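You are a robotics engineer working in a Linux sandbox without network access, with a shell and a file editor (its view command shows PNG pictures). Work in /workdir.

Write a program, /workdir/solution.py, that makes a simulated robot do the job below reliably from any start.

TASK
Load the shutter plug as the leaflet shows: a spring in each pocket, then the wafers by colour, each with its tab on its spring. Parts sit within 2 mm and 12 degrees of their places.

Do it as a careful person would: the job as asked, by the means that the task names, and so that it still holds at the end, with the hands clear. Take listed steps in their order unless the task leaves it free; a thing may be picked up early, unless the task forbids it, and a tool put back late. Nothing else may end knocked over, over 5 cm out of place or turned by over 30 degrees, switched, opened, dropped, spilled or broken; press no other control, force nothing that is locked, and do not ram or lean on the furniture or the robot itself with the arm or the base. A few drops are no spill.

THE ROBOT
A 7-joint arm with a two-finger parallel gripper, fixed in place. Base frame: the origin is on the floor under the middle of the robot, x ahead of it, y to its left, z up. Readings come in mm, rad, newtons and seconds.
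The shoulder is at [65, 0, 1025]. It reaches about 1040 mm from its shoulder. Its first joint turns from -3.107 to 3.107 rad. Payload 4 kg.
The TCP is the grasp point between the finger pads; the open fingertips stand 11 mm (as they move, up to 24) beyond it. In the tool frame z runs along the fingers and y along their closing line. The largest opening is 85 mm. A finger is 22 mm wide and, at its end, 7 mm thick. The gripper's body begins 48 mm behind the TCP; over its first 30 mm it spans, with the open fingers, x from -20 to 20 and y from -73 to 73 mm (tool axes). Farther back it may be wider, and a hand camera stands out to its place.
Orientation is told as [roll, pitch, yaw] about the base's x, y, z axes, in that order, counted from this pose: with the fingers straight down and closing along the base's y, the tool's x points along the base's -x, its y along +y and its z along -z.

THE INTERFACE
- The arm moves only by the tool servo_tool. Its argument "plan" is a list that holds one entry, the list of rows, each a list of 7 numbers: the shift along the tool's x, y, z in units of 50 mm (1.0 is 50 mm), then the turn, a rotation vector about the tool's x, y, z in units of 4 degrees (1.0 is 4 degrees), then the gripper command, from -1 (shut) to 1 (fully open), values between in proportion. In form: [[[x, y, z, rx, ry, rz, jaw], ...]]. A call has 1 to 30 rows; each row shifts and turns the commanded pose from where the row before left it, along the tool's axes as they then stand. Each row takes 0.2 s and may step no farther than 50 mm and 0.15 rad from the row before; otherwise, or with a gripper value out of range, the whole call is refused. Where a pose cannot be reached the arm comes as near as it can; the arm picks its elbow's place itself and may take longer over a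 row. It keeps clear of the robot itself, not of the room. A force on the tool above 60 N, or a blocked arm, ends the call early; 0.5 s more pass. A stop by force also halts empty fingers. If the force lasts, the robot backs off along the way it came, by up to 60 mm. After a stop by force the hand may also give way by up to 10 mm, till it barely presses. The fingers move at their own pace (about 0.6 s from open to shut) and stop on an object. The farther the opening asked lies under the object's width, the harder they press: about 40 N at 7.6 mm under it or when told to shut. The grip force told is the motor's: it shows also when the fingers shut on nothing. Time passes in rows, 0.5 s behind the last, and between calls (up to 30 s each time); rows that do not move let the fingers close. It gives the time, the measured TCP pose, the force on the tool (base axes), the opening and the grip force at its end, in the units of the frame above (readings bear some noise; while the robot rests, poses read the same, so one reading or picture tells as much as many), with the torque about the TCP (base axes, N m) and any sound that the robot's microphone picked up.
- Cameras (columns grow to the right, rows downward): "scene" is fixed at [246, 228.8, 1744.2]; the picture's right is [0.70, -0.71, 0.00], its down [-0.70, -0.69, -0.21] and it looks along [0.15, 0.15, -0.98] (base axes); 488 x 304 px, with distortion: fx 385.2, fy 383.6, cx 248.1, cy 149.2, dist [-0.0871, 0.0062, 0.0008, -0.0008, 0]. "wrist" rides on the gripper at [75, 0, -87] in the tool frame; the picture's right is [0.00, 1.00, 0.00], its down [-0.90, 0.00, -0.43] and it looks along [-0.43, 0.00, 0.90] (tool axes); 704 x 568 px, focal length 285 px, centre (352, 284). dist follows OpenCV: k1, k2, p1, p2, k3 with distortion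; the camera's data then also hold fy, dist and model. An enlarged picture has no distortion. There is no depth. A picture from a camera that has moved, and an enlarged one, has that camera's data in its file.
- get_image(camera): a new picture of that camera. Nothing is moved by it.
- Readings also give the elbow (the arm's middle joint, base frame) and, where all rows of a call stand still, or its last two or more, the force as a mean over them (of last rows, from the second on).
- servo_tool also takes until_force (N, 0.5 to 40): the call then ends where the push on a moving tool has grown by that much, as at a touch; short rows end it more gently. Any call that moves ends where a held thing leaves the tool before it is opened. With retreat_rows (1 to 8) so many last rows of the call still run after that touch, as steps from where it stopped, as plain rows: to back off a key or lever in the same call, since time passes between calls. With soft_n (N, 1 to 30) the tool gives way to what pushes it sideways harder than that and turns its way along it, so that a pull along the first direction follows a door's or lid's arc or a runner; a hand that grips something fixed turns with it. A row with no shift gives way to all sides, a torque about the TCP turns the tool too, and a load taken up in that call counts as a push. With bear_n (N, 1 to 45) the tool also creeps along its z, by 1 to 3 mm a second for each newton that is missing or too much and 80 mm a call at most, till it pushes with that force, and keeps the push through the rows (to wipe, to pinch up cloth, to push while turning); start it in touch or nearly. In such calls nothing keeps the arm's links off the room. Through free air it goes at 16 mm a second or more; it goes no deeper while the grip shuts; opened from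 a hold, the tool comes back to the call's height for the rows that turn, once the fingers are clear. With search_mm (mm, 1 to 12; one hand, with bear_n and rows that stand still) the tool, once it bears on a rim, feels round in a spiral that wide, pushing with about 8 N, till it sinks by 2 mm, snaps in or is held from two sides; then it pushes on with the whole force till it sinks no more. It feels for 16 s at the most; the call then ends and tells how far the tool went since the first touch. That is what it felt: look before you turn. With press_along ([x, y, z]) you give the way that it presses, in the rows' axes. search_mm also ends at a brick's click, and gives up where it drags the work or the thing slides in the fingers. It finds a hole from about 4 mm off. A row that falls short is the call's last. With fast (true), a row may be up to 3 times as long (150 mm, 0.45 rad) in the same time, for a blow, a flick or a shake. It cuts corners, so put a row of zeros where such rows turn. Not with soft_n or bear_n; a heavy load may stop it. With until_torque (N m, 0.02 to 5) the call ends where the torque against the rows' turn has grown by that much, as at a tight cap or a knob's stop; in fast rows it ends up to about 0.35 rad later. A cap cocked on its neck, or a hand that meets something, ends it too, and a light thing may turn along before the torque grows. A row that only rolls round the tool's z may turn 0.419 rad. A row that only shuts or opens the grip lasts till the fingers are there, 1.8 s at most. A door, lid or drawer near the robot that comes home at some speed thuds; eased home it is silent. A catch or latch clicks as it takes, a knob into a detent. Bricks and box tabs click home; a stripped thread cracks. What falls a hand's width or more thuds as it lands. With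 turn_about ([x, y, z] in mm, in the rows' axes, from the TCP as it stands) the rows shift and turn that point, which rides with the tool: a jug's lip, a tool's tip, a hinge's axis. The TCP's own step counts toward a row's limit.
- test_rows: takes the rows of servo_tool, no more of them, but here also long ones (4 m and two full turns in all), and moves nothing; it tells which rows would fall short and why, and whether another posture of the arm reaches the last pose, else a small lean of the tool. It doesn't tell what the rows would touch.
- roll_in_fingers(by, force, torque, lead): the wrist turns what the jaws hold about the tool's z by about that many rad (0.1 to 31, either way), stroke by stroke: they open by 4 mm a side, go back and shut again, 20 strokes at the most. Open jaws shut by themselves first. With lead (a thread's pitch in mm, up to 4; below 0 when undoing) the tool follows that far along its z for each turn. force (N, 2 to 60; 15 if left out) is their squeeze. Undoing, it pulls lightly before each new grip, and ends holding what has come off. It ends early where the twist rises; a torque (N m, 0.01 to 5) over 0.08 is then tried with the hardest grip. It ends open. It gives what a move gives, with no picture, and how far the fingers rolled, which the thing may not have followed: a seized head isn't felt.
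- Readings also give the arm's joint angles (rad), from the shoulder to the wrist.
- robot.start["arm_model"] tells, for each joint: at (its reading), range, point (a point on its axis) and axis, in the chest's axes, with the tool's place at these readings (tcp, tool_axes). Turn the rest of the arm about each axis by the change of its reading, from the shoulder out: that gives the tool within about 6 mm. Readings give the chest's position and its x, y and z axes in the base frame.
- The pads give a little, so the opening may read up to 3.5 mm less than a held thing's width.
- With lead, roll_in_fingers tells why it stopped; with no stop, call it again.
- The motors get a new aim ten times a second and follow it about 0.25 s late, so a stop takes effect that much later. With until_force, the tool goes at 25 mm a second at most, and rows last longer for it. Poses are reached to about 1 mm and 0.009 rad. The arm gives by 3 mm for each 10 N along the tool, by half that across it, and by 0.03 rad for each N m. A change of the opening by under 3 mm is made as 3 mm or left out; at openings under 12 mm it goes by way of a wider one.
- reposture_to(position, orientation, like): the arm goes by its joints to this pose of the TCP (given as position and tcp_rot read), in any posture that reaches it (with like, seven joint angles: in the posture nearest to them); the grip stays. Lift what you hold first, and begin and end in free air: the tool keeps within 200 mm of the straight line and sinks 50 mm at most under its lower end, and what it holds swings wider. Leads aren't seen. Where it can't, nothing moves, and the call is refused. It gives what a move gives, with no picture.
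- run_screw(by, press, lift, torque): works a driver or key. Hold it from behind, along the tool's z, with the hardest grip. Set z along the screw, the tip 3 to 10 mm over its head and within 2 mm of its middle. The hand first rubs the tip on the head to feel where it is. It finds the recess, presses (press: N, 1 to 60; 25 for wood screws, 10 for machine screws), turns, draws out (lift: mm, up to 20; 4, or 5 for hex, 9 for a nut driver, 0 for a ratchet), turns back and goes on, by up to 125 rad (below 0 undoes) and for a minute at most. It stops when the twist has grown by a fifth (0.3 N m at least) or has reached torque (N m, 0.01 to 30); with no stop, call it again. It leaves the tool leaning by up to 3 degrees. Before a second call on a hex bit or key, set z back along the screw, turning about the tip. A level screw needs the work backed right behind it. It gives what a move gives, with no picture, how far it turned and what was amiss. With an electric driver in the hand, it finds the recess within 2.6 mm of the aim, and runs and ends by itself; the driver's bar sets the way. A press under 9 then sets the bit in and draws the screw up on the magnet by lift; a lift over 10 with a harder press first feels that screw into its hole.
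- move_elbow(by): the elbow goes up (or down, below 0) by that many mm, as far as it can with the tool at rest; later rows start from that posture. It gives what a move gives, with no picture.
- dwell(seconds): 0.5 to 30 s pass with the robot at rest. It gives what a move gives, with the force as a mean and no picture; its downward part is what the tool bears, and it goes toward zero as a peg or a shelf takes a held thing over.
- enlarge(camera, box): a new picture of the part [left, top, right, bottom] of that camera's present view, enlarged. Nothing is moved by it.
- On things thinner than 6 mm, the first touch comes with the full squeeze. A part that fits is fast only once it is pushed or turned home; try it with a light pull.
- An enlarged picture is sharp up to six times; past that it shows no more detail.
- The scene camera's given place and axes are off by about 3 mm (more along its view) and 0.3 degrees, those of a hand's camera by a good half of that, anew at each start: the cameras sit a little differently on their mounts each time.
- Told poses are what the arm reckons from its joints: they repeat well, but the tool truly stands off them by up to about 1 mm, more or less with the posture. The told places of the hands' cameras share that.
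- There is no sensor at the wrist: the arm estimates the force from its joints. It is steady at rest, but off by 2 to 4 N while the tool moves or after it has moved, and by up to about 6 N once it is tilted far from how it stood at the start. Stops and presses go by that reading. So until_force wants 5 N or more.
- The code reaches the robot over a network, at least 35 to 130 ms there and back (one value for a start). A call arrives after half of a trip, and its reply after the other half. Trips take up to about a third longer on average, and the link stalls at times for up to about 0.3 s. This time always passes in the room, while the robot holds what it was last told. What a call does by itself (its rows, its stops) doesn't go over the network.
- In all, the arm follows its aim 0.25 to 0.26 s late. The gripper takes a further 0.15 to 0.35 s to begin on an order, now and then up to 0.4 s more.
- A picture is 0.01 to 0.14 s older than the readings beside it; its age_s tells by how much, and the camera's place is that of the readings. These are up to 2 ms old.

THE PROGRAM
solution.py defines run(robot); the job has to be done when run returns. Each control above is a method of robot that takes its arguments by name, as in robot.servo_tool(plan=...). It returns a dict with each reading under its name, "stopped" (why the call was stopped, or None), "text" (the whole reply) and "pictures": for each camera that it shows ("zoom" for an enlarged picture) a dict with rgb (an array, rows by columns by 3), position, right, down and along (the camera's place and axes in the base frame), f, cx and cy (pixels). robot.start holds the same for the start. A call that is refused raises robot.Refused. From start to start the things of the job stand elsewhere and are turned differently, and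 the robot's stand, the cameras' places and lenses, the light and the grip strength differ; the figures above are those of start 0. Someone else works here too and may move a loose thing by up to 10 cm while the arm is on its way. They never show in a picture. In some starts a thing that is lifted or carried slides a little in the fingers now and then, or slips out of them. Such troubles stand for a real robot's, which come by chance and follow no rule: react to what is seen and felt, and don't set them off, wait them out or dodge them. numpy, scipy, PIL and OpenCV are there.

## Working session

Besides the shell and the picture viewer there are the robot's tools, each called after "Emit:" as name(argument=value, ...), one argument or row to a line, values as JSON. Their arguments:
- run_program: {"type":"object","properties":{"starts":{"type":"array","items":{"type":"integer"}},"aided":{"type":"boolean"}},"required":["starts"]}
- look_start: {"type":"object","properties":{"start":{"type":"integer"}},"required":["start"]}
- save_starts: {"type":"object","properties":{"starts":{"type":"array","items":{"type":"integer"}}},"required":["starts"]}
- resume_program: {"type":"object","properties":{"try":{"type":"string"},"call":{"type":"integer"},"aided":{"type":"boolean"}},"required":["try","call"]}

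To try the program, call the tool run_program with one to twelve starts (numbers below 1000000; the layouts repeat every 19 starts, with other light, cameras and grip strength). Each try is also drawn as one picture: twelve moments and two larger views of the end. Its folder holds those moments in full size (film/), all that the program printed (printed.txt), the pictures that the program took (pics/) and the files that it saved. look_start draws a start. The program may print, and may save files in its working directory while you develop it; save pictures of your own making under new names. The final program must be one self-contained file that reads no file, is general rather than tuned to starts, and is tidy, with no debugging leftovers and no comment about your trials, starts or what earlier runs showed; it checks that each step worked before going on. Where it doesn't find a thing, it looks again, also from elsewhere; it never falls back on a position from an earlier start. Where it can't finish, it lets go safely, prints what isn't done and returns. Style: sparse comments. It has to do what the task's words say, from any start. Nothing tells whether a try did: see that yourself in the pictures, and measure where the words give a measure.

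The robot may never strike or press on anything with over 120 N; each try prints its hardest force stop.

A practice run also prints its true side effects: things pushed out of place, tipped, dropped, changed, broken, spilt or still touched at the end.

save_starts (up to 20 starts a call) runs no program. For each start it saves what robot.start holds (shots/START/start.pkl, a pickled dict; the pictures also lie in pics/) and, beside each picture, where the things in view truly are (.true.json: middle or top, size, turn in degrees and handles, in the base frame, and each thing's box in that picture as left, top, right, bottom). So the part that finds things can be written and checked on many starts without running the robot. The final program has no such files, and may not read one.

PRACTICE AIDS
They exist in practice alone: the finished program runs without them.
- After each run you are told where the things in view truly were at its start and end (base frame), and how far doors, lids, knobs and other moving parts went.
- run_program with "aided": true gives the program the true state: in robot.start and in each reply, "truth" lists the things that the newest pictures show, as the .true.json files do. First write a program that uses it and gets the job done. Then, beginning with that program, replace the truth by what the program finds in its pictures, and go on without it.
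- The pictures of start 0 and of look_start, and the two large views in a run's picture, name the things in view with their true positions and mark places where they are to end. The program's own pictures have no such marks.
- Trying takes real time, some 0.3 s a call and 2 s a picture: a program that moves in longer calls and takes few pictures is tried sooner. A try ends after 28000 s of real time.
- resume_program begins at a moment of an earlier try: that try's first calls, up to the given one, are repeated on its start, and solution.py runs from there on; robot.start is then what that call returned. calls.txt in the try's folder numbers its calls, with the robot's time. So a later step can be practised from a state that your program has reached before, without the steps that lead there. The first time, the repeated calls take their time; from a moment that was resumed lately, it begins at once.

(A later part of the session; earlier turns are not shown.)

Emit:
run_program(
  starts=[107,108,109,112,113,114],
)

```text
start 107: the program ran to its end; ended at 604 s after 416 calls; force stops 0; side effects: none; picture: runs/039_start107/film.png
truly, at the start (base frame, mm): spring holder middle [389.0, 453.0, 750.0], turned -45.0 degrees; shutter plug middle [530.0, 354.0, 776.0], turned -45.0 degrees
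truly, at the end (base frame, mm): copper wafer middle [669.0, 127.0, 763.0], turned -28.0 degrees; brass wafer middle [570.0, 180.0, 763.0], turned -28.0 degrees; steel wafer middle [620.0, 154.0, 763.0], turned -28.0 degrees; steel wafer middle [595.0, 167.0, 763.0], turned -28.0 degrees; copper wafer middle [519.0, 367.0, 778.0], turned -46.0 degrees; brass wafer middle [514.0, 287.0, 741.0], turned 115.0 degrees; shutter plug middle [530.0, 354.0, 776.0], turned -45.0 degrees; spring holder middle [389.0, 453.0, 750.0], turned -45.0 degrees; wafer holder middle [607.0, 159.0, 749.0], turned -28.0 degrees; leaflet middle [602.0, 571.0, 873.0], turned -47.0 degrees

start 108: the program ran to its end; ended at 2237 s after 1367 calls; force stops 0; side effects: none; picture: runs/039_start108/film.png
truly, at the start (base frame, mm): brass wafer middle [558.0, 290.0, 763.0], turned -76.0 degrees; wafer spring middle [254.0, 414.0, 746.0], turned -50.0 degrees; steel wafer middle [565.0, 263.0, 763.0], turned -76.0 degrees; wafer spring middle [269.0, 373.0, 746.0], turned 161.0 degrees; wafer spring middle [324.0, 419.0, 746.0], turned -4.0 degrees; brass wafer middle [551.0, 317.0, 763.0], turned -76.0 degrees; wafer holder middle [567.0, 249.0, 749.0], turned -76.0 degrees; shutter plug middle [424.0, 389.0, 776.0], turned -45.0 degrees
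truly, at the end (base frame, mm): copper wafer middle [479.0, 403.0, 741.0], turned 119.0 degrees; brass wafer middle [559.0, 287.0, 763.0], turned -76.0 degrees; shutter plug middle [424.0, 389.0, 776.0], turned -45.0 degrees; leaflet middle [611.0, 517.0, 873.0], turned -48.0 degrees; wafer holder middle [568.0, 246.0, 749.0], turned -76.0 degrees; spring holder middle [283.0, 488.0, 750.0], turned -45.0 degrees

start 109: the program ran to its end; ended at 2182 s after 1368 calls; force stops 0; side effects: none; picture: runs/039_start109/film.png
truly, at the start (base frame, mm): brass wafer middle [379.0, 256.0, 763.0], turned -29.0 degrees; spring holder middle [319.0, 456.0, 750.0], turned -45.0 degrees; shutter plug middle [460.0, 354.0, 776.0], turned -45.0 degrees; wafer holder middle [440.0, 221.0, 749.0], turned -29.0 degrees; leaflet middle [584.0, 556.0, 873.0], turned -43.0 degrees
truly, at the end (base frame, mm): wafer spring middle [456.0, 346.0, 778.0], turned -145.0 degrees; copper wafer middle [467.0, 348.0, 779.0], turned -45.0 degrees; wafer spring middle [465.0, 337.0, 778.0], turned -22.0 degrees; brass wafer middle [470.0, 341.0, 778.0], turned 135.0 degrees; wafer spring middle [472.0, 353.0, 778.0], turned -90.0 degrees; steel wafer middle [461.0, 350.0, 778.0], turned 135.0 degrees; wafer spring middle [420.0, 330.0, 742.0], turned -55.0 degrees; steel wafer middle [458.0, 357.0, 778.0], turned -45.0 degrees; wafer spring middle [463.0, 362.0, 778.0], turned 171.0 degrees; copper wafer middle [449.0, 366.0, 778.0], turned -45.0 degrees; wafer spring middle [453.0, 371.0, 778.0], turned -108.0 degrees; brass wafer middle [452.0, 359.0, 776.0], turned 135.0 degrees; shutter plug middle [460.0, 353.0, 776.0], turned -45.0 degrees;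 wafer holder middle [439.0, 221.0, 749.0], turned -29.0 degrees; leaflet middle [584.0, 556.0, 873.0], turned -43.0 degrees; spring holder middle [319.0, 456.0, 750.0], turned -45.0 degrees

start 112: the program ran to its end; ended at 1869 s after 1219 calls; force stops 0; side effects: none; picture: runs/039_start112/film.png
truly, at the start (base frame, mm): shutter plug middle [530.0, 424.0, 776.0], turned -45.0 degrees
truly, at the end (base frame, mm): copper wafer middle [472.0, 359.0, 746.0], turned -135.0 degrees; brass wafer middle [522.0, 431.0, 778.0], turned 136.0 degrees; steel wafer middle [691.0, 286.0, 763.0], turned -26.0 degrees; steel wafer middle [529.0, 428.0, 779.0], turned -45.0 degrees; copper wafer middle [520.0, 437.0, 778.0], turned -45.0 degrees; brass wafer middle [423.0, 322.0, 751.0], turned -135.0 degrees; wafer holder middle [677.0, 291.0, 749.0], turned -26.0 degrees; shutter plug middle [530.0, 424.0, 776.0], turned -45.0 degrees

start 113: the program ran to its end; ended at 1798 s after 1195 calls; force stops 0; side effects: none; picture: runs/039_start113/film.png
truly, at the start (base frame, mm): copper wafer middle [569.0, 274.0, 763.0], turned -28.0 degrees; brass wafer middle [470.0, 327.0, 763.0], turned -28.0 degrees; steel wafer middle [519.0, 301.0, 763.0], turned -28.0 degrees; steel wafer middle [495.0, 314.0, 763.0], turned -28.0 degrees; copper wafer middle [544.0, 287.0, 763.0], turned -28.0 degrees; brass wafer middle [445.0, 340.0, 763.0], turned -28.0 degrees; spring holder middle [318.0, 594.0, 750.0], turned -45.0 degrees; shutter plug middle [460.0, 495.0, 776.0], turned -45.0 degrees
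truly, at the end (base frame, mm): wafer holder middle [506.0, 306.0, 749.0], turned -28.0 degrees

start 114: the program ran to its end; ended at 1885 s after 1139 calls; force stops 0; side effects: none; picture: runs/039_start114/film.png
truly, at the start (base frame, mm): copper wafer middle [648.0, 185.0, 763.0], turned -56.0 degrees; brass wafer middle [585.0, 278.0, 763.0], turned -56.0 degrees; steel wafer middle [617.0, 232.0, 763.0], turned -56.0 degrees; steel wafer middle [601.0, 255.0, 763.0], turned -56.0 degrees; copper wafer middle [632.0, 209.0, 763.0], turned -56.0 degrees; brass wafer middle [570.0, 302.0, 763.0], turned -56.0 degrees; spring holder middle [318.0, 523.0, 750.0], turned -45.0 degrees; shutter plug middle [460.0, 424.0, 776.0], turned -45.0 degrees
truly, at the end (base frame, mm): wafer spring middle [455.0, 417.0, 778.0], turned -91.0 degrees; copper wafer middle [466.0, 419.0, 779.0], turned -44.0 degrees; wafer spring middle [464.0, 408.0, 778.0], turned 160.0 degrees; brass wafer middle [469.0, 413.0, 778.0], turned 135.0 degrees; wafer spring middle [440.0, 420.0, 780.0], turned 132.0 degrees; steel wafer middle [460.0, 422.0, 778.0], turned 135.0 degrees; wafer spring middle [453.0, 442.0, 778.0], turned 90.0 degrees; steel wafer middle [457.0, 428.0, 778.0], turned -45.0 degrees; wafer spring middle [471.0, 424.0, 778.0], turned -80.0 degrees; copper wafer middle [448.0, 438.0, 778.0], turned -45.0 degrees; wafer spring middle [462.0, 433.0, 778.0], turned 146.0 degrees; brass wafer middle [451.0, 431.0, 776.0], turned 136.0 degrees; shutter plug middle [459.0, 425.0, 776.0], turned -45.0 degrees; leaflet middle [679.0, 510.0, 873.0], turned -48.0 degrees; spring holder middle [318.0, 523.0, 750.0], turned -45.0 degrees;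 wafer holder middle [607.0, 243.0, 749.0], turned -56.0 degrees
```

```bash
cd /workdir && cat sw.sh sm.sh build.sh && wc -l src/*.py && ls runs | tail -20
```

```text
#!/bin/bash
for d in /workdir/runs/$1_start${2:-*}; do echo "=== ${d##*/}"; grep -E "^(DROPPED|GOT|KNOCKED|drag|laid|regrip|SEATED|MISSED|pose|shift|flat held|corner held|set down|stuck|pressed|pulled|blocked|Not done|Traceback|.*Error|astray|release|real)" $d/log.txt | cut -c1-${3:-130} | sed -E 's/([0-9]\.[0-9]{2})[0-9]+/\1/g'; done
#!/bin/bash
for d in /workdir/runs/$1_start*; do echo "== ${d##*/}"; grep -E "MISSED|astray|blocked|stuck|Not done|Error|rise|real|^free|perched|^corner held|^flat held" $d/log.txt | cut -c1-170; grep -E "^tabs|^pockets" $d/log.txt | tail -1; grep "^pressed" $d/log.txt | awk '{printf "%.1f ", $2}'; echo; done
#!/bin/bash
cd /workdir
if [ "$1" = final ]; then cat src/a_head.py src/b_see.py src/c_arm.py src/d_job.py | grep -v '#D$' > solution.py
else cat src/a_head.py src/b_see.py src/c_arm.py src/d_job.py $1 src/z_dev.py > solution.py; fi
python3 -m py_compile solution.py && wc -l solution.py
  164 src/a_head.py
  434 src/b_see.py
  213 src/c_arm.py
  828 src/d_job.py
   19 src/x_drop.py
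   30 src/x_grip.py
   17 src/x_lie.py
   35 src/x_prop.py
   46 src/x_sq.py
   55 src/x_stand.py
   74 src/x_test.py
   27 src/z_dev.py
 1942 total
036_start103
036_start104
036_start105
036_start106
036_start107
036_start108
036_start109
036_start110
036_start111
037_start11
037_start14
037_start5
038_start14
038_start5
039_start107
039_start108
039_start109
039_start112
039_start113
039_start114
```

```bash
cd /workdir && cat src/d_job.py
```

```text
CODE = ('copper', 'brass', 'steel', 'steel', 'copper', 'brass')
SPRING_ORDER = (0, 2, 4, 1, 3, 5)
BENCH, HIGH_LOOK, TILE_LOOK, CLOSE_LOOK = 740.0, 390.0, 250.0, 190.0
WAFER_SEAT, WAFER_GRIP, OVERHANG, PLATE = 13.0, 9, 9.0, np.array([55, 31.5])
AJAR, LEAN, CORNER = 14.0, 68.2, np.array([-11.0, 0, TIP])
TILES = ((-100, 20), (-260, 20), (-260, -100), (-100, -100), (-100, -170), (60, -170), (60, -90), (-260, -170),
         (60, 20), (-400, 20), (-400, -100), (-260, 130), (220, -90), (220, 20), (220, -170))


def lean_for(point):
    """How far the hand has to lean outward to reach a point on the bench."""
    for lean in (0, 10, 20):
        R = down(azimuth(point) + 180, lean)
        if stretch(point - R @ [-8, 0, TIP + 15], R) < REACH + 4:
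            return lean
    return 30


class Unfinished(Exception):
    """The job cannot go on."""


class Job:
    def __init__(self, robot):
        self.robot, self.arm = robot, Arm(robot)
        self.bench, self.wood, self.rack, self.metals = BENCH, None, None, {}
        self.empty, self.felt, self.open, self.seated = list(range(6)), set(), list(range(6)), set()
        self.held, self.missed, self.misses, self.littered = np.array([0, 0, TIP + 4]), None, 0, False
        self.chance = np.random.default_rng(0)
        self.search_for(glints, 10, TILES)

    def place(self, x, y, z):
        return self.plug + rz(self.yaw) @ [x, y, z]

    def move(self, point, offset, yaw, lean=0.0):
        """Takes a point of the tool over everything on the bench to the given place."""
        leaning = lean or self.arm.R[2, 2] > -0.99
        self.arm.go(point - down(yaw, lean) @ offset, yaw, lean, self.bench + (130 if leaning else 100))

    def look_down(self, point, height, yaw, width=118, aside=(0, 0)):
        camera = np.append(point[:2], self.bench + height) + down(yaw)[:, :2] @ aside
        tool, out = camera - down(yaw) @ self.arm.mount, rz(self.yaw)[:, 1]
        tool += max(NEAREST - (tool - SHOULDER) @ out, 0) * out
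        self.move(within_reach(tool, down(yaw)), np.zeros(3), yaw)
        return self.arm.look(point if width else None, width)

    def overview(self, x=0, y=70):
        tag('over')  #D
        view = self.look_down(self.place(x, y, 0), HIGH_LOOK, self.yaw - 90, None)
        return view, Map(view, self.place(0, 0, -AXIS_HEIGHT), self.yaw, (420, 260), 1.5)

    def find_plug(self):
        arm, scene = self.arm, self.robot.get_image(camera='scene')['pictures']['scene']
        middle = scene['position'] + scene['along'] * (BENCH - scene['position'][2]) / scene['along'][2]
        middle[2] = BENCH + 300
        heading = azimuth(middle)
        arm.unwind()
        arm.jaw = -1.0
        for x, y in ((70, 0), (120, 60), (120, -60), (-100, 0), (0, 200), (0, -200)):
            arm.go(within_reach(middle + rz(heading) @ [x, y, 0], FLIP), heading - 180)
            if arm.jaw < 0:
                mount, share = find_mount(arm.zoom([11, 0, 3], 118))
                log('mount', mount, share)  #D
                if share < 0.9:
                    continue
                arm.mount = mount
                arm.grip(85)
            for ring in blue_spots(arm.look(), BENCH)[:4]:
                view = arm.look(ring)
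                self.plug, self.yaw, share = fit_plug(view, *rough_plug(view, ring), 12)
                log('plug', self.plug, self.yaw, share)  #D
                if share > 0.6:
                    self.neutral = plug_grey(view, self.plug, self.yaw)
                    return
        raise Unfinished('the plug was not found')

    def measure_plug(self, yaw, reach=45):
        """Fits the plug from close by, with the hand turned as it will work there."""
        fits = []
        self.move(self.place(0, 0, 40), [10, 0, TIP], yaw)
        for height in (36, 24):
            self.arm.go(self.place(0, 0, height) - self.arm.R @ [10, 0, TIP])
            tag('plug')  #D
            view = self.arm.look(self.place(0, 0, 10))
            fits.append(fit_plug(view, self.plug, self.yaw, reach, self.open))
            log('fit', fits[-1])  #D
        fits = [fit for fit in fits if fit[2] > 0.55]
        if not fits:
            raise Missed('the plug is not where it was')
        self.plug, self.yaw = np.mean([fit[0] for fit in fits], axis=0), np.mean([fit[1] for fit in fits])
        self.bench = self.plug[2] - AXIS_HEIGHT

    def follow_plug(self, view):
        plug, _, share = fit_plug(view, self.plug, self.yaw, 0, self.open, self.open, 20.0)
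        log('follow', (plug - self.plug) @ rz(self.yaw), share)  #D
        if share > 0.55:
            self.plug[:2] = plug[:2]

    def get_bearings(self):
        self.find_plug()
        self.measure_plug(self.yaw)
        _, flat = self.overview()
        self.wood = Wood(flat.rgb[flat.away(self.place(0, -60, 0)) < 130], self.neutral)
        self.leaflet_room = room_map(flat, leaflet_area(flat, self.wood))
        self.front = front_edge(flat)
        self.cradle, self.ledge = self.plug.copy(), self.place(-PLATE[0], 0, 8 - AXIS_HEIGHT)
        log('front', self.front)  #D

    def on_bench(self, point):
        return (point - self.plug) @ rz(self.yaw)[:, 1] > self.front + 8 and self.leaflet_room(point)[0] > 0

    def can_work(self, point, yaw):
        """Whether the hand, turned so, keeps clear of the leaflet and of the end of its last joint's range."""
        return self.leaflet_room(point + 100 * down(yaw)[:, 0])[0] > -25 and abs(wrap(yaw - azimuth(point))) > 7

    def search_for(self, sign, apart, tiles):
        """Begins the search for a new kind of part."""
        self.sign, self.apart, self.tiles, self.rounds = sign, apart, list(tiles), 0
        self.spots, self.awkward, self.dismissed = [], [], []

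    def survey(self, point):
        """Notes the places round a point that may hold a part of the kind that is being loaded."""
        tag('tile')  #D
        view = self.look_down(point, TILE_LOOK, self.yaw - 90, 264)
        for spot in spots_in(view, self.bench, self.wood, self.sign, self.apart):
            log('spot', (spot - self.plug) @ rz(self.yaw))  #D
            known = any(np.linalg.norm((spot - other)[:2]) < 10 for other in self.spots + self.awkward + self.dismissed)
            if not known and self.on_bench(spot) and not self.on_cradle(view.lift(spot, self.plug[2] + 8)):
                self.spots.append(spot)

    def survey_on(self, what):
        """Surveys the next part of the bench; when all were seen it begins anew, from other places."""
        if self.tiles:
            point = self.place(*self.tiles.pop(0), -AXIS_HEIGHT)
            if self.leaflet_room(point)[0] > -60:
                self.survey(point)
            return
        self.rounds += 1
        if self.rounds > 3:
            raise Unfinished(f'no {what} was found')
        self.tiles = [(x + 30 * self.rounds, y - 20 * self.rounds) for x, y in TILES]
        self.dismissed, self.rack = [], None

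    def on_cradle(self, points):
        return (abs((points - self.place(6.5, 0, 0)) @ rz(self.yaw)[:, :2]) < [35.5, 18]).all(-1)

    def sight_spring(self, spot):
        """Finds a spring from above: (view, point, yaw, floor), or None."""
        self.arm.jaw = jaw_for(AJAR)
        floor = np.append(spot[:2], self.bench)
        tag('sight')  #D
        view = self.look_down(floor, CLOSE_LOOK, self.yaw - 90)
        found = spring_at(view, floor, 11, self.wood)
        if found is None:
            return None
        point, yaw = found
        if self.wood.other(Map(view, point, 0, 12, 0.4)).mean() > 0.45:
            tag('sight2')  #D
            aside = self.look_down(point, CLOSE_LOOK, self.yaw - 90, aside=(0, 35))
            again = spring_at(aside, np.append(point[:2], self.bench), 11, self.wood)
            if again:
                rise = height_of(view, point, aside, again[0]) - point[2]
                log('rise', rise)  #D
                if 4 < rise < 45:
                    return view, view.lift(point, point[2] + rise), yaw, self.bench + rise
        return view, point, yaw, self.bench

    def best_grip(self, view, point, floor, grips):
        """Of the grips (yaw, the part's x in the tool, half the hand's width), the one with most room, and that room."""
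        flat = Map(view, np.append(point[:2], floor), 0, 40, 0.25)
        things = self.on_cradle(flat.points)
        if floor == self.bench:
            things |= flat.wider_than(self.wood.other(flat), 6)
        for spot in self.spots + self.awkward:
            things |= (flat.away(spot) < 4) & (np.linalg.norm((spot - point)[:2]) > 7)
        room = room_map(flat, things & (flat.away(point) > 3))
        rated = []
        for yaw, x, half in grips:
            hand = np.array([(u - x, v, 0) for u in range(-11, 12, 2) for v in np.linspace(-half, half, 15)])
            if self.can_work(point - x * down(yaw)[:, 0], yaw):
                rated.append((min(room(point + hand @ down(yaw).T).min(), 4), (yaw, x, half)))
        if not rated:
            raise Missed('the leaflet is in the way')
        return max(rated, key=lambda r: r[0] - 0.004 * abs(wrap(r[1][0] - self.yaw)) - 0.02 * abs(r[1][1])
                   + 0.4 * r[1][2])

    def free_place(self):
        """A clear place on the bench, and a yaw at which the hand can lean over there."""
        _, flat = self.overview(0, -20)
        things = flat.wider_than(self.wood.other(flat), 8) | (self.wood.metal(flat) > 0.8)
        for spot in self.spots + self.awkward:
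            things |= flat.away(spot) < 4
        room = room_map(flat, things | ~flat.seen)
        hand = np.array([(u, v, 0) for u in range(-170, 21, 10) for v in (-20, 0, 20)])
        places = [(self.place(x, y, -AXIS_HEIGHT), self.yaw + turn) for x in range(-160, 161, 20)
                  for y in np.arange(min(self.front + 45, -70), -50, 10) for turn in (0, 180)]

        def merit(place):
            point, R = place[0], down(place[1], LEAN)
            x, y, _ = (point - self.plug) @ rz(self.yaw)
            return (min(room(point + hand @ down(place[1]).T).min(), 30) + 0.2 * min(y - self.front, 75)
                    - 0.03 * np.hypot(x, y + 90) - 10 * max(stretch(point - R @ CORNER, R) - REACH + 5, 0))

        return max(places, key=merit)

    def check_hold(self, width, slack=0.8):
        if abs(self.arm.gap - width) > slack:
            raise Missed('the fingers do not hold the part')

    def take_standing(self, view, top, floor, lean=0.0):
        """Takes up a standing spring by its top; gives its foot's place in the tool."""
        arm, foot = self.arm, top - SPRING_TOP * UP
        yaws = azimuth(top) + np.arange(165, 196, 3) if lean else self.yaw + np.arange(0, 360, 3)
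        room, (yaw, _, _) = self.best_grip(view, top, floor, [(yaw, 7.5, 15) for yaw in yaws])
        log('grip', room, yaw, lean)  #D
        back = 4 if room < 2.5 else 0
        offset = np.array([np.clip(8.5 - room, 7.5, 9.3) + back, 0, TIP + 6.5 - SPRING_TOP])
        up = -down(yaw, lean)[:, 2]
        self.move(top + 20 * up, offset, yaw, lean)
        arm.align(offset, top + 16 * up)
        if not arm.lower(6, 10):
            raise Missed('something is in the way of the fingers')
        if back:
            arm.shift(back, 0, 0)
        held = self.held = arm.R.T @ (foot - arm.p) * [1, 0, 1]
        arm.grip(0)
        log('held', held, arm.gap)  #D
        self.check_hold(4.0)
        arm.shift(0, 0, -15, 5, 0)
        return held

    def set_down(self, place, held, yaw, lean=0.0, over=True):
        """Sets what is held on the bench, with the tool's point held at that place, and lets go."""
        arm, R = self.arm, down(yaw, lean)
        if over:
            self.move(place + 35 * UP, held, yaw, lean * (lean < 40))
        arm.go(place + 25 * UP - R @ held, yaw, lean)
        arm.go(place + 6 * UP - R @ held)
        tag('down'); arm.look(arm.at(held), 160)  #D
        arm.touch(np.round(-2.2 * R[2]), 30)
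        log('set down', arm.at(held) - place)  #D
        if lean > 40:
            arm.shift(2, 0, -1)
            arm.grip(arm.gap - 1.5)
            arm.grip(arm.gap + 1.6)
        arm.grip(arm.gap + 10)
        arm.shift(0, 0, -25, 5)

    def lay_out(self, view, middle, yaw, floor, size, place, heading):
        """Moves a lying part of size (length, width) to a place, with its length along the hand's heading."""
        arm = self.arm
        grips = [(yaw + 90 * k, x * (size[k % 2] / 2 + 9), size[1 - k % 2] / 2 + 17)
                 for k in range(4) for x in (0, 0.4, -0.4, 0.75, -0.75)]
        room, (turn, x, half) = self.best_grip(view, middle, floor, grips)
        log('flat grip', room, turn - yaw, x, half)  #D
        width = 2 * half - 34
        held = self.held = np.array([x, 0, TIP])
        arm.jaw = jaw_for(max(width + 8, AJAR))
        under = np.append(middle[:2], floor)
        self.move(under + 18 * UP, held, turn)
        arm.align(held, under + 12 * UP)
        if not arm.lower(7):
            raise Missed('something is in the way of the fingers')
        arm.touch((0, 0, 2), 12)
        tag('flat'); arm.look(arm.at(held), 160)  #D
        arm.grip(max(width - 5, 0))
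        log('flat held', arm.gap, arm.at(held) - under)  #D
        self.check_hold(width, 1.8)
        arm.shift(0, 0, -10, 3, 0)
        self.set_down(place, held, heading + turn - yaw)

    def take_by_corner(self, point, heading, width):
        """Grips a lying part with the hand leaning far over, the fingers' lower corners at a point of the bench."""
        arm = self.arm
        arm.jaw = jaw_for(max(width + 8, AJAR))
        self.move(point + 25 * UP, CORNER, heading, LEAN)
        arm.align(CORNER, point + 12 * UP)
        arm.shift(-8, 0, 3)
        tag('corner'); arm.look(point, 118)  #D
        arm.touch((-2, 0, 1), 12)
        log('corner', (arm.at(CORNER) - point) @ down(heading))  #D
        tag('corner'); arm.look(point, 118)  #D
        arm.grip(max(width - 5, 0))
        tag('corner'); arm.look(point, 118)  #D
        log('corner held', arm.gap)  #D
        self.check_hold(width, 1.8)
        arm.shift(25, 0, -10, 4)

    def set_right(self, spot):
        """Stands a lying, raised or far spring on a clear part of the bench."""
        self.arm.unwind()
        place, heading = self.free_place()
        log('free', (place - self.plug) @ rz(self.yaw), heading)  #D
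        found = self.sight_spring(spot)
        if found is None:
            return
        view, point, yaw, floor = found
        if yaw is None:
            lean = lean_for(point)
            self.set_down(place, self.take_standing(view, point, floor, lean), self.arm.yaw(), lean)
        else:
            self.lay_out(view, point, yaw, floor, (11, 4), place, heading)
        self.spots.insert(0, place)
        found = yaw is not None and self.sight_spring(place)
        if not found or found[2] is None:
            return
        heading += (found[2] - heading + 90) % 180 - 90
        middle, R = np.append(found[1][:2], self.bench), down(heading, LEAN)
< truncated lines 311-532 >
...een = abs((body - origin) @ R[:, 0]) < 11
        if between.mean() < 0.3 or not self.can_work(origin, yaw):
            return -99, origin, 0
        body = body[between]
        across = (body - origin) @ R[:, 1]
        origin, width = origin + (across.max() + across.min()) / 2 * R[:, 1], np.ptp(across)
        along, out = abs((things - origin) @ R[:, :2]).T
        swept = (along < 12.5) & (out > min(width, 14) / 2 - 1)
        # Above its tip a finger grows thicker.
        out = out - max(width + 6, AJAR) / 2
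        clear = things[:, 2] - np.where(out < 8.5, 0, 1.8 * out - 12)
        tips = max(clear[swept].max(initial=self.bench), body[:, 2].min(), body[:, 2].max() - 12)
        sides = [body] if faces else [body[across < across.min() + 1], body[across > across.max() - 1]]
        return min(side[:, 2].max() for side in sides) - tips, np.append(origin[:2], tips), width

    def best_wafer_grip(self, things, body, turn):
        """(depth, place of the tips, width, yaw, what is pinched: 0 its sides, 1 its ends, 2 its faces) of the best grip."""
        grips = []
        for axis, square, skew, x in product(range(3), (-90, 90), range(-45, 46, 15), range(-12, 13, 2)):
            if abs(turn[2, axis]) < 0.75 and (axis < 2 or abs(skew) < 20):
                yaw = bearing(turn[:, axis]) + square + skew
                depth, tips, width = self.wafer_grip(things, body, yaw, x, axis == 2)
                merit = (3 * np.clip(depth - 1.2, -9, 0) + min(depth, 8) / 4 + (0, -1.5, 1)[axis] - abs(skew) / 15
                         + turn[:, 1] @ down(yaw)[:, 0] / 2 - abs(x + 4) / 12 + self.chance.uniform(0, 0.2 * self.misses))
                grips.append((merit, depth, tips, width, yaw, axis if abs(skew) < 20 else 1))
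        return max(grips, key=lambda grip: grip[0])[1:]

    def drag_wafer(self, things, body):
        """Draws a wafer away from what keeps the fingers from it, with the shut fingertips pressed on it."""
        arm, top = self.arm, body[body[:, 2] > body[:, 2].max() - 3].mean(0)
        walls = cKDTree(things[things[:, 2] > top[2], :2])
        room = lambda points, most: min(walls.query(points[:, :2])[0].min(), most)
        pad = np.array([(u, v, 0) for u in range(-11, 12, 2) for v in range(-7, 8, 2)])
        plans = []
        for yaw, x, (u, v) in product(range(0, 360, 15), (0, 8, -8), ((1, 0), (-1, 0), (0, 1), (0, -1))):
            R = down(yaw)
            if self.can_work(top, yaw):
                clear = min(room(top + (pad + [s * u - x, s * v, 0]) @ R.T, 2.5) for s in (0, 10, 20))
                gain = sum(room(body + R @ [s * u, s * v, 0], 10) for s in (4, 10, 20))
                plans.append((20 * clear + gain - abs(x) / 4 + self.chance.uniform(0, self.misses), clear, yaw, x, u, v))
        _, clear, yaw, x, u, v = max(plans)
        log('drag', clear, yaw, x, down(yaw) @ [u, v, 0] @ rz(self.yaw))  #D
        if clear < 1.5:
            raise Missed('the fingers have no room at the wafer')
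        arm.jaw = -1.0
        self.move(top + 30 * UP, [x, 0, TIP], yaw)
        arm.align([x, 0, TIP], top + 12 * UP)
        arm.touch((0, 0, 2), 20)
        tag('drag'); arm.look(top, 160)  #D
        if arm.at([0, 0, TIP])[2] > body[:, 2].max() + 2.5:
            raise Missed('something is in the way of the fingers')
        arm.shift(0, 0, 1)
        for _ in range(4):
            if arm.shift(5 * u, 5 * v, 0, 2) @ [u, v, 0] > 2.5:
                break
        tag('drag'); arm.look(top, 160)  #D
        arm.shift(0, 0, -15, 5)
        return top + down(yaw) @ [12 * u, 12 * v, 0]

    def regrip_flat(self, middle, side):
        """Lays a wafer that is held flat on the cradle's plate, its top overhanging, and takes it anew aslant.

        Its top lies toward that side of the tool's x. Gives its lower end's place in the tool.
        """
        arm, along = self.arm, rz(self.yaw)[:, 0]
        on_edge = [middle + side * (11 - OVERHANG), 0, TIP]
        self.move(self.ledge + 14 * UP, on_edge, self.yaw + 90 - 90 * side)
        arm.align(on_edge, self.ledge + 6 * UP)
        arm.touch((0, 0, 2), 12)
        log('laid', (arm.at(on_edge) - self.ledge) @ rz(self.yaw), arm.gap)  #D
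        foot = arm.at(on_edge) + (22 - OVERHANG) * along + UP
        arm.grip(22)
        tag('prop'); arm.look(self.ledge, 160)  #D
        on_edge = [9.5 - OVERHANG, 0, TIP]
        self.move(self.ledge + 14 * UP, on_edge, self.yaw, LEAN - 92)
        arm.align(on_edge, self.ledge + 6 * UP)
        arm.touch((1, 0, 2), 12)
        tag('prop'); arm.look(self.ledge, 160)  #D
        arm.grip(9)
        log('regrip', (arm.at(on_edge) - self.ledge) @ rz(self.yaw), arm.gap)  #D
        tag('prop'); arm.look(self.ledge, 160)  #D
        self.check_hold(14.0, 1.5)
        foot = arm.R.T @ (foot - arm.p) * [1, 0, 1]
        arm.shift(-4, 0, -10)
        return foot

    def shift_wafer(self, things, body, turn, place, heading):
        """Brings a loose wafer one step nearer to standing free; gives its new place."""
        arm = self.arm
        depth, tips, width, yaw, pinch = self.best_wafer_grip(things, body, turn)
        log('shift', depth, tips - body.mean(0), width, yaw, pinch)  #D
        if depth < 0:
            return self.drag_wafer(things, body)
        arm.jaw = jaw_for(max(width + 6, AJAR))
        over = np.append(tips[:2], body[:, 2].max() + 4)
        self.move(over + 6 * UP, [0, 0, TIP], yaw)
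        arm.align([0, 0, TIP], over)
        arm.touch((0, 0, 2), over[2] - tips[2] + 4, False)
        tag('flat'); arm.look(body.mean(0), 160)  #D
        top, body = turn[:, 1] @ arm.R, (body - arm.p) @ arm.R
        middle = (body[:, 0].max() + body[:, 0].min()) / 2
        self.held = np.array([middle, 0, max(body[:, 2].max(), TIP)])
        if pinch == 2:
            arm.grip(0)
        holds = 1.2 < arm.gap < width + 2 if pinch == 2 else arm.pinch(width)
        tilt = np.degrees(np.arctan2(top[0], -top[2]))
        log('flat held', arm.gap, arm.at([0, 0, TIP]) - tips, 'tilt', tilt, middle)  #D
        if not holds or arm.shift(0, 0, -8)[2] < -5:
            arm.grip(arm.gap + 10)
            raise Missed('the fingers do not hold the wafer')
        if pinch == 0 and abs(arm.gap - 14) < 1 and abs(abs(tilt) - 90) < 10 and abs(middle) < 6:
            foot, lean = self.regrip_flat(middle, np.sign(tilt)), LEAN
        else:
            lean = min(tilt, LEAN) if -35 < tilt < (110 if pinch else 50) else LEAN if abs(tilt) > 135 else 0
            lean *= pinch != 1
            up = down(heading, lean)[2]
            lowest = min((body @ up).min(), CORNER @ up, CORNER * [-1, 1, 1] @ up)
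            foot = (body.mean(0) + up * (lowest - body.mean(0) @ up)) * [1, 0, 1]
        self.set_down(place, foot, heading, lean)
        return place

    def loose_wafer(self, spot, slot):
        """(top, direction of the tab) once the slot's wafer at this spot stands ready to be taken, or None."""
        free = None
        for _ in range(10):
            self.arm.unwind()
            found = self.sight_wafer(np.append(spot[:2], self.bench + 15), 12, [CODE[slot]])
            if found is None:
                if free:
                    self.survey(spot)
                return None
            things, body, turn = found
            self.spots = []
            if turn[2, 1] > 0.985:
                if self.wafer_grip(things, body, bearing(-side_of(slot) * turn[:, 0]), 4, True)[0] > WAFER_GRIP:
                    return (body - WAFER @ turn.T)[0] + 11 * turn[:, 1], turn[:, 0]
            free = free or self.free_place()
            spot = self.shift_wafer(things, body, turn, *free)
        raise Missed('the wafer does not stand up')

    def clear_plug(self):
        """Takes away a wafer that lies on the plug or its cradle; False if there is none."""
        found = self.sight_wafer(self.place(3, 0, 0), 36, CODE, self.plug[2] - 3)
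        if found:
            self.spots.insert(0, self.shift_wafer(*found, *self.free_place()))
        return bool(found)

    def fetch_wafer(self, slot):
        """Takes up the slot's wafer by its faces; gives the place of its lower end in the tool."""
        arm, offset = self.arm, np.array([4.0, 0, TIP - WAFER_GRIP])
        found, stale = None, self.rack is not None
        while found is None:
            loose = bool(self.spots)
            if loose:
                self.dismissed.append(self.spots.pop(0))
                found = self.loose_wafer(self.dismissed[-1], slot)
            else:
                found = self.racked_wafer(CODE[slot])
                if found is None and stale:
                    self.rack, stale = None, False
                elif found is None:
                    self.survey_on(f'{CODE[slot]} wafer')
        self.dismissed = []
        top, tab = found
        self.move(top + (WAFER_GRIP + 9) * UP, offset, bearing(-side_of(slot) * tab))
        if not loose:
            tag('pre')  #D
            seen, share = wafer_from_side(arm.look(top), top, arm.R, 24)
            log('side', (seen - top) @ arm.R, share)  #D
            if share < 0.5 or np.linalg.norm(seen - top) > 1.8:
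                raise Missed('the wafer is not where it was')
            top = seen
        arm.align(offset, top + (WAFER_GRIP + 4) * UP)
        if not arm.lower(7, WAFER_GRIP - 3):
            raise Missed('something is in the way of the fingers')
        held = self.held = arm.R.T @ (top - 22 * UP - arm.p) * [1, 0, 1]
        arm.grip(0)
        log('held', held, arm.gap)  #D
        self.check_hold(2.0)
        arm.shift(0, 0, -15, 3, 0)
        return held

    def seat_wafer(self, slot, held):
        """Sets the wafer's end into its slot, as far as the fingers clear the others, and lets it down."""
        arm = self.arm
        goal = lambda: self.place((slot - 2.5) * PITCH, -0.2 * side_of(slot), 17.5)
        self.move(goal() + 8 * UP, held, self.yaw - 90)
        self.check_hold(2.0)
        tag('wheld')  #D
        self.follow_plug(arm.look(self.place((slot - 2.5) * PITCH, 0, 10)))
        for across, along in ((0, 0), (0.6, 0), (-0.6, 0), (0, 0.5), (0, -0.5), (1.2, 0), (-1.2, 0)):
            arm.align(held + [across, along, 0], goal())
            log('slot', slot, across, along, (arm.at(held) - self.plug) @ rz(self.yaw))  #D
            if arm.lower(*np.diff(np.round(np.linspace(0, self.tips_over_seat() - 2, 6)))):
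                log('release', (arm.at(held) - self.plug) @ rz(self.yaw), self.tips_over_seat())  #D
                arm.shift(0, 0, -2)
                tag('wrel'); arm.look(self.place((slot - 2.5) * PITCH, 0, 10))  #D
                arm.grip(AJAR)
                arm.shift(0, 0, -14, 4)
                return self.press_down(slot)
            log('blocked at', (arm.at(held) - self.plug) @ rz(self.yaw))  #D
            arm.shift(0, 0, -round((goal()[2] - arm.at(held)[2]) + 2))
            tag('wblock'); arm.look(self.place((slot - 2.5) * PITCH, 0, 10))  #D
            self.check_hold(2.0)
        raise Missed('the wafer does not go into its slot')

    def tips_over_seat(self):
        return self.arm.at([0, 0, TIP])[2] - self.plug[2] - WAFER_SEAT

    def press_down(self, slot):
        """Brings the shut fingertips down to where a seated wafer's top is, in case it has stuck on its way."""
        arm = self.arm
        tag('wcheck'); arm.look(arm.at([4, 0, 40]))  #D
        arm.grip(0)
        for _ in range(3):
            way = round(self.tips_over_seat() - 0.3)
            if way < 1 or arm.lower(*[3] * (way // 3), *[1] * (way % 3)):
                break
            log('stuck', self.tips_over_seat())  #D
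            arm.shift(0, 0, -3)
        log('pressed', self.tips_over_seat())  #D
        stuck = self.tips_over_seat() > 1.6
        arm.shift(0, 0, -20, 5, 0)
        if stuck:
            return self.pull_wafer(slot)
        self.seated.add(slot)
        self.open = [other for other in self.open if other != slot]

    def pull_wafer(self, slot):
        """Takes out a wafer that is not right in its slot and stands it on the bench."""
        arm, offset = self.arm, np.array([0, 0, TIP])
        top = self.place((slot - 2.5) * PITCH, 0, WAFER_SEAT)
        place, heading = self.free_place()
        arm.grip(9)
        self.move(top + 26 * UP, offset, self.yaw - 90)
        arm.align(offset, top + 20 * UP)
        arm.touch((0, 0, 2), 24)
        self.held = offset + [0, 0, 20]
        arm.grip(0)
        log('pulled', arm.gap, self.tips_over_seat())  #D
        self.check_hold(2.0)
        arm.shift(0, 0, -30, 3, 0)
        self.set_down(place, self.held, heading)
        self.survey(place)

    def next_wafer(self):
        """Loads one more wafer, or takes out one that is wrong; False when all are in."""
        tag('slots')  #D
        view, plug, yaw = self.inspect(self.yaw - 90)
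        states = slot_states(view, plug, yaw, plug_grey(view, plug, yaw))
        log('tabs', states)  #D
        self.open = [slot for slot in range(6) if states[slot] is None]
        self.seated -= set(self.open)
        odd = any(states[slot] != ((CODE[slot], True) if slot in self.seated else None) for slot in range(6))
        if (odd or self.littered) and self.clear_plug():
            return True
        self.littered = False
        for slot in range(6):
            if states[slot] not in (None, (CODE[slot], True)):
                self.pull_wafer(slot)
                return True
            if states[slot] and slot not in self.seated:
                self.move(self.place((slot - 2.5) * PITCH, 0, 32), [4, 0, TIP], self.yaw - 90)
                self.press_down(slot)
                return True
        if self.open:
            self.seat_wafer(self.open[0], self.fetch_wafer(self.open[0]))
        return None in states

    def work(self):
        self.repeat(self.get_bearings)
        self.repeat(self.next_spring)
        self.search_for(patches, 16, sorted(TILES, key=lambda tile: np.hypot(tile[0] - 100, tile[1] + 60)))
        self.repeat(lambda: self.measure_plug(self.yaw - 90, 20))
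        self.repeat(self.next_wafer)
        self.move(self.place(0, 0, 40), [10, 0, TIP], self.yaw); tag('end'); self.arm.look(self.place(0, 0, 10))  #D

    def withdraw(self):
        """Leaves the hand empty and well above the bench."""
        for step in (self.let_go, lambda: self.arm.rise(READY[2])):
            try:
                step()
            except (Missed, ValueError, self.robot.Refused) as problem:
                print('While withdrawing:', problem)


def run(robot):
    job = Job(robot)
    try:
        job.work()
        print('Done: six springs and six wafers are in.')
    except Exception as problem:
        if not isinstance(problem, Unfinished): traceback.print_exc(file=sys.stdout)  #D
        springs = [slot + 1 for slot in sorted(job.empty)]
        wafers = [slot + 1 for slot in range(6) if slot not in job.seated]
        print(f'Not done ({problem}). Counted from the blue end, springs {springs} and wafers {wafers} are not in.')
    job.withdraw()
```

```bash
cd /workdir && sed -n 305,540p src/d_job.py
```

```text
        self.spots.insert(0, place)
        found = yaw is not None and self.sight_spring(place)
        if not found or found[2] is None:
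            return
        heading += (found[2] - heading + 90) % 180 - 90
        middle, R = np.append(found[1][:2], self.bench), down(heading, LEAN)
        self.take_by_corner(middle - 0.8 * down(heading)[:, 0], heading, 4)
        foot = CORNER + R.T @ (6.3 * down(heading)[:, 0] + 2 * UP)
        self.set_down(place, foot, heading, -13, False)

    def fetch_spring(self, wanted):
        """Takes up a spring; those that stand on the bench within easy reach come first."""
        while True:
            if self.spots:
                spot = self.spots.pop(0)
                found = self.sight_spring(spot)
                if found:
                    view, point, yaw, floor = found
                    if yaw is None and floor == self.bench and not lean_for(point):
                        return self.take_standing(view, point, floor)
                    if all(np.linalg.norm(point - other) > 4 for other in self.awkward):
                        self.awkward.append(point)
            elif self.awkward and (len(self.awkward) >= wanted or not self.tiles):
                self.set_right(self.awkward.pop(0))
            else:
                self.survey_on('further spring')

    def seat_spring(self, slot, held):
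        """Lowers the spring just outside its pocket, draws it in against the pocket's wall and lets it down."""
        arm, side = self.arm, side_of(slot)
        goal = lambda: self.place((slot - 2.5) * PITCH, side * (POCKET_Y + 1.4), 13.9)
        self.move(goal() + 14 * UP, held, self.yaw)
        self.check_hold(4.0)
        tag('held')  #D
        self.follow_plug(arm.look(self.place(0, 0, 10), 130))
        for along in (0, 0.6, -0.6, 1.2, -1.2):
            arm.align(held + [along, 0, 0], goal())
            log('slot', slot, along, (arm.at(held) - self.plug) @ rz(self.yaw))  #D
            if arm.lower(6):
                arm.shift(0, -2 * side, 0)
                log('drawn', (arm.at(held) - self.plug) @ rz(self.yaw))  #D
                if side * (arm.at(held) - self.plug) @ rz(self.yaw)[:, 1] > POCKET_Y - 0.1:
                    arm.shift(0, -side, 0)
                if arm.lower(3) or arm.at(held)[2] < self.plug[2] + 5.8:
                    log('release', (arm.at(held) - self.plug) @ rz(self.yaw), arm.reply['contact_force'])  #D
                    arm.grip(AJAR)
                    arm.shift(0, 0, -20, 5, 0)
                    return
            log('blocked at', (arm.at(held) - self.plug) @ rz(self.yaw))  #D
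            tag('sblock'); arm.look(self.place(0, 0, 10), 130)  #D
            arm.shift(0, 0, -round(goal()[2] - arm.at(held)[2] + 2))
            self.check_hold(4.0)
        raise Missed('the spring does not go into its pocket')

    def inspect(self, yaw):
        """Looks straight down on the plug, which may have slid in its cradle; gives the picture, its place and yaw."""
        self.arm.jaw = jaw_for(AJAR)
        for width in (160, 264, 160):
            view = self.look_down(self.place(-3, 0, 9), CLOSE_LOOK, yaw, width)
            slid = slid_by(view, self.plug, self.yaw)
            if slid is None:
                continue
            plug, turn, share = max((fit_plug(view, self.place(slid, y, 0), self.yaw, 0, self.open, stiff=20.0)
                                     for y in np.arange(-1.8, 1.9, 0.6)), key=lambda fit: fit[2])
            log('slid', slid, (plug - self.plug) @ rz(self.yaw), share)  #D
            self.plug = self.place(slid * (abs(slid) > 0.7), 0, 0)
            if width == 160:
                return (view, plug, turn) if share > 0.4 else (view, self.plug, self.yaw)
        raise Missed('the plug is not seen clearly')

    def reseat_spring(self, slot):
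        """Feels for a spring that stands out of its pocket and, if there is one, puts it in anew."""
        arm, offset = self.arm, np.array([7.5, 0, TIP])
        mouth = self.place((slot - 2.5) * PITCH, side_of(slot) * POCKET_Y, PLUG_R + 0.7)
        arm.jaw = jaw_for(AJAR)
        self.move(mouth + 16 * UP, offset, self.yaw)
        arm.align(offset, mouth + 12 * UP)
        arm.lower(6, 3, 3)
        self.held = offset + [0, 0, 7]
        arm.grip(0)
        arm.shift(0, 0, -15, 5, 0)
        log('perched', slot, arm.gap)  #D
        if arm.gap > 2:
            self.seat_spring(slot, self.held)
        else:
            self.felt.add(slot)

    def next_spring(self):
        """Loads one more spring; False when all are in."""
        tag('check')  #D
        view, plug, yaw = self.inspect(self.yaw)
        states = pocket_states(view, [plug + rz(yaw) @ [(slot - 2.5) * PITCH, side_of(slot) * POCKET_Y, 7.5]
                                      for slot in range(6)])
        empty = self.empty = [slot for slot in SPRING_ORDER if states[slot] == 'empty']
        perched = [slot for slot in SPRING_ORDER if states[slot] == 'perched' and slot not in self.felt]
        if perched:
            self.reseat_spring(perched[0])
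        elif empty:
            self.felt.discard(empty[0])
            self.seat_spring(empty[0], self.fetch_spring(len(empty)))
        return bool(perched or empty)

    def repeat(self, step):
        """Repeats a step till it finds nothing left to do."""
        self.misses = 0
        while self.misses < 14 and self.arm.reply['t'] < 3600:
            try:
                if self.missed is not None:
                    self.recover()
                if not step():
                    return
            except (Missed, ValueError, self.robot.Refused) as miss:
                print('Trying again:', miss)
                if not isinstance(miss, Missed): traceback.print_exc(file=sys.stdout)  #D
                log('MISSED', miss, self.arm.p, self.arm.gap, self.arm.reply['joint angles'])  #D
                self.misses += 1
                if self.missed is None:
                    self.missed = self.arm.p
        raise Unfinished('too many attempts failed')

    def let_go(self):
        """Backs off and puts down what is still held."""
        arm = self.arm
        arm.read(arm.reply, sync=True)
        arm.rise(arm.p[2] + 25)
        tag('missed'); arm.look(arm.at([5, 0, 35]), 200)  #D
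        if arm.gap > 1 and arm.reply['grasp_force'] > 5:
            self.missed, heading = self.free_place()
            self.set_down(self.missed, self.held, heading)

    def recover(self):
        """Frees the hand after a miss and looks for what may have fallen there."""
        self.let_go()
        self.arm.unwind()
        self.dismissed, self.rack = [], None
        if self.wood:
            self.littered |= self.sign is patches and np.linalg.norm((self.missed - self.plug)[:2]) < 70
            self.survey(self.missed)
            self.spots.sort(key=lambda spot: np.linalg.norm((spot - self.missed)[:2]))
        self.missed = None

    def find_rack(self):
        self.arm.jaw, self.metals = 1.0, {}
        for x, y in ((80, 40), (120, 130), (80, -60), (-120, 40)):
            view, _ = self.overview(x, y)
            self.rack = find_rack(view, self.place(80, -40, RACK_HEIGHT - AXIS_HEIGHT), self.wood)
            log('rack', self.rack)  #D
            if self.rack:
                centre, yaw = self.rack
                self.rack = centre, self.yaw + (yaw - self.yaw + 90) % 180 - 90
                return
        raise Unfinished('the wafer rack was not found')

    def racked_wafer(self, metal):
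        """(top, direction of the tab) of a wafer of this metal in the rack, or None."""
        if self.rack is None:
            self.find_rack()
        self.arm.jaw = jaw_for(AJAR)
        for k in sorted(range(6), key=lambda k: self.metals.get(k) != metal):
            if self.metals.get(k, metal) != metal:
                continue
            centre, yaw = self.rack
            along = [(k - 2.5) * RACK_PITCH, 0, WAFER_TOP - RACK_HEIGHT]
            top = centre + rz(yaw) @ along
            tag('wafer')  #D
            found = wafer_from_above(self.look_down(top, CLOSE_LOOK, yaw - 90), top, yaw)
            log('wafer', k, found)  #D
            self.metals[k] = found and found[3]
            if found:
                top, yaw, tab = found[:3]
                self.rack = top - rz(yaw) @ along, yaw
                if self.metals[k] == metal:
                    self.metals[k] = None
                    if tab:
                        return top, tab * rz(yaw)[:, 1]

    def cradle_height(self, points):
        """How high the cradle, the plug and its wafers stand over the bench at these places."""
        x, y, _ = np.moveaxis((points - self.cradle) @ rz(self.yaw), -1, 0)
        along, y = (points - self.plug) @ rz(self.yaw)[:, 0], abs(y)
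        barrel = lambda radius: (y < radius) * (AXIS_HEIGHT + np.sqrt(np.maximum(radius ** 2 - y ** 2, 0)))
        plate = 8 * (abs(x) < PLATE[0]) * (y < PLATE[1])
        bolts = 12.5 * (np.hypot(abs(x) - 46, y - 22.5) < 5.3)
        walls = AXIS_HEIGHT * (abs(x - 2.2) < 20) * (y < 17.5)
        fork = 41 * (abs(x - 30) < 9) * (y < 11.5)
        wafers = (AXIS_HEIGHT + WAFER_SEAT) * np.isin(np.round(along / PITCH + 2.5), list(self.seated)) * (y < 6)
        return np.maximum.reduce([plate, bolts, walls, fork, wafers, barrel(PLUG_R) * (abs(along) < 23),
                                  barrel(13.3) * (abs(along + 26) < 3.5)])

    def sight_wafer(self, near, reach, metals, over=0):
        """Finds a loose wafer of one of these metals from three sides: (things round it, body, axes), or None."""
        self.arm.jaw = jaw_for(AJAR)
        tag('three', 3)  #D
        views = [self.look_down(near, CLOSE_LOOK, self.yaw - 90, 190, aside) for aside in ((0, 0), (85, 85), (85, -85))]
        seen = Outlines(views, near, self.bench, self.wood)
        for _ in range(3):
            seeds = seen.seeds(reach)
            seeds = seeds[seeds[:, 2] > over]
            if len(seeds) < 20:
                break
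            middle, turn, share = seen.fit(seeds)
            body = WAFER @ turn.T + middle
            log('pose', (middle - self.plug) @ rz(self.yaw) + [0, 0, 36], turn[2], share, len(seeds), metal_of(seen.colour(middle, turn), self.neutral))  #D
            if share < 0.72:
                break
            racked = turn[2, 1] > 0.94 and abs(middle[2] + 10.5 - self.bench - WAFER_TOP) < 2.2
            sunk = middle[2] > self.plug[2] - 8 and (self.bench + self.cradle_height(body) > body[:, 2] + 3).mean() > 0.15
            if not racked and not sunk and metal_of(seen.colour(middle, turn), self.neutral) in metals:
                things = self.things_round(seen, body)
                # A wafer that seems to lie a little under its support lies on it.
                under = np.median(things[cKDTree(things[:, :2]).query(body[:, :2])[1], 2]) + 1 - middle[2]
                return things, body + under * (0 < under < 4) * UP, turn
            seen.erase(body)

    def things_round(self, seen, body):
        """Points on the tops of the things round a wafer."""
        flat = Map(seen.views[0], np.append(body.mean(0)[:2], self.bench + RACK_HEIGHT), 0, 45, 1.0)
        beside = lambda points: (abs((points - self.cradle) @ rz(self.yaw)[:, :2]) > PLATE + 4).any(-1)
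        racks = flat.wider_than(self.wood.other(flat), 12) & beside(flat.points)
        tops, others = flat.points.copy(), seen.others(body)
        tops[..., 2] = self.bench + np.where(racks, RACK_HEIGHT, self.cradle_height(tops))
        return np.vstack([tops.reshape(-1, 3), others[beside(others)]])

    def wafer_grip(self, things, body, yaw, x, faces):
        """Plans a grip from above with the wafer's middle at the tool's x: (depth, place of the tips, width)."""
        R = down(yaw)
        origin = body.mean(0) - x * R[:, 0]
        between = abs((body - origin) @ R[:, 0]) < 11
        if between.mean() < 0.3 or not self.can_work(origin, yaw):
            return -99, origin, 0
        body = body[between]
        across = (body - origin) @ R[:, 1]
        origin, width = origin + (across.max() + across.min()) / 2 * R[:, 1], np.ptp(across)
        along, out = abs((things - origin) @ R[:, :2]).T
        swept = (along < 12.5) & (out > min(width, 14) / 2 - 1)
        # Above its tip a finger grows thicker.
```

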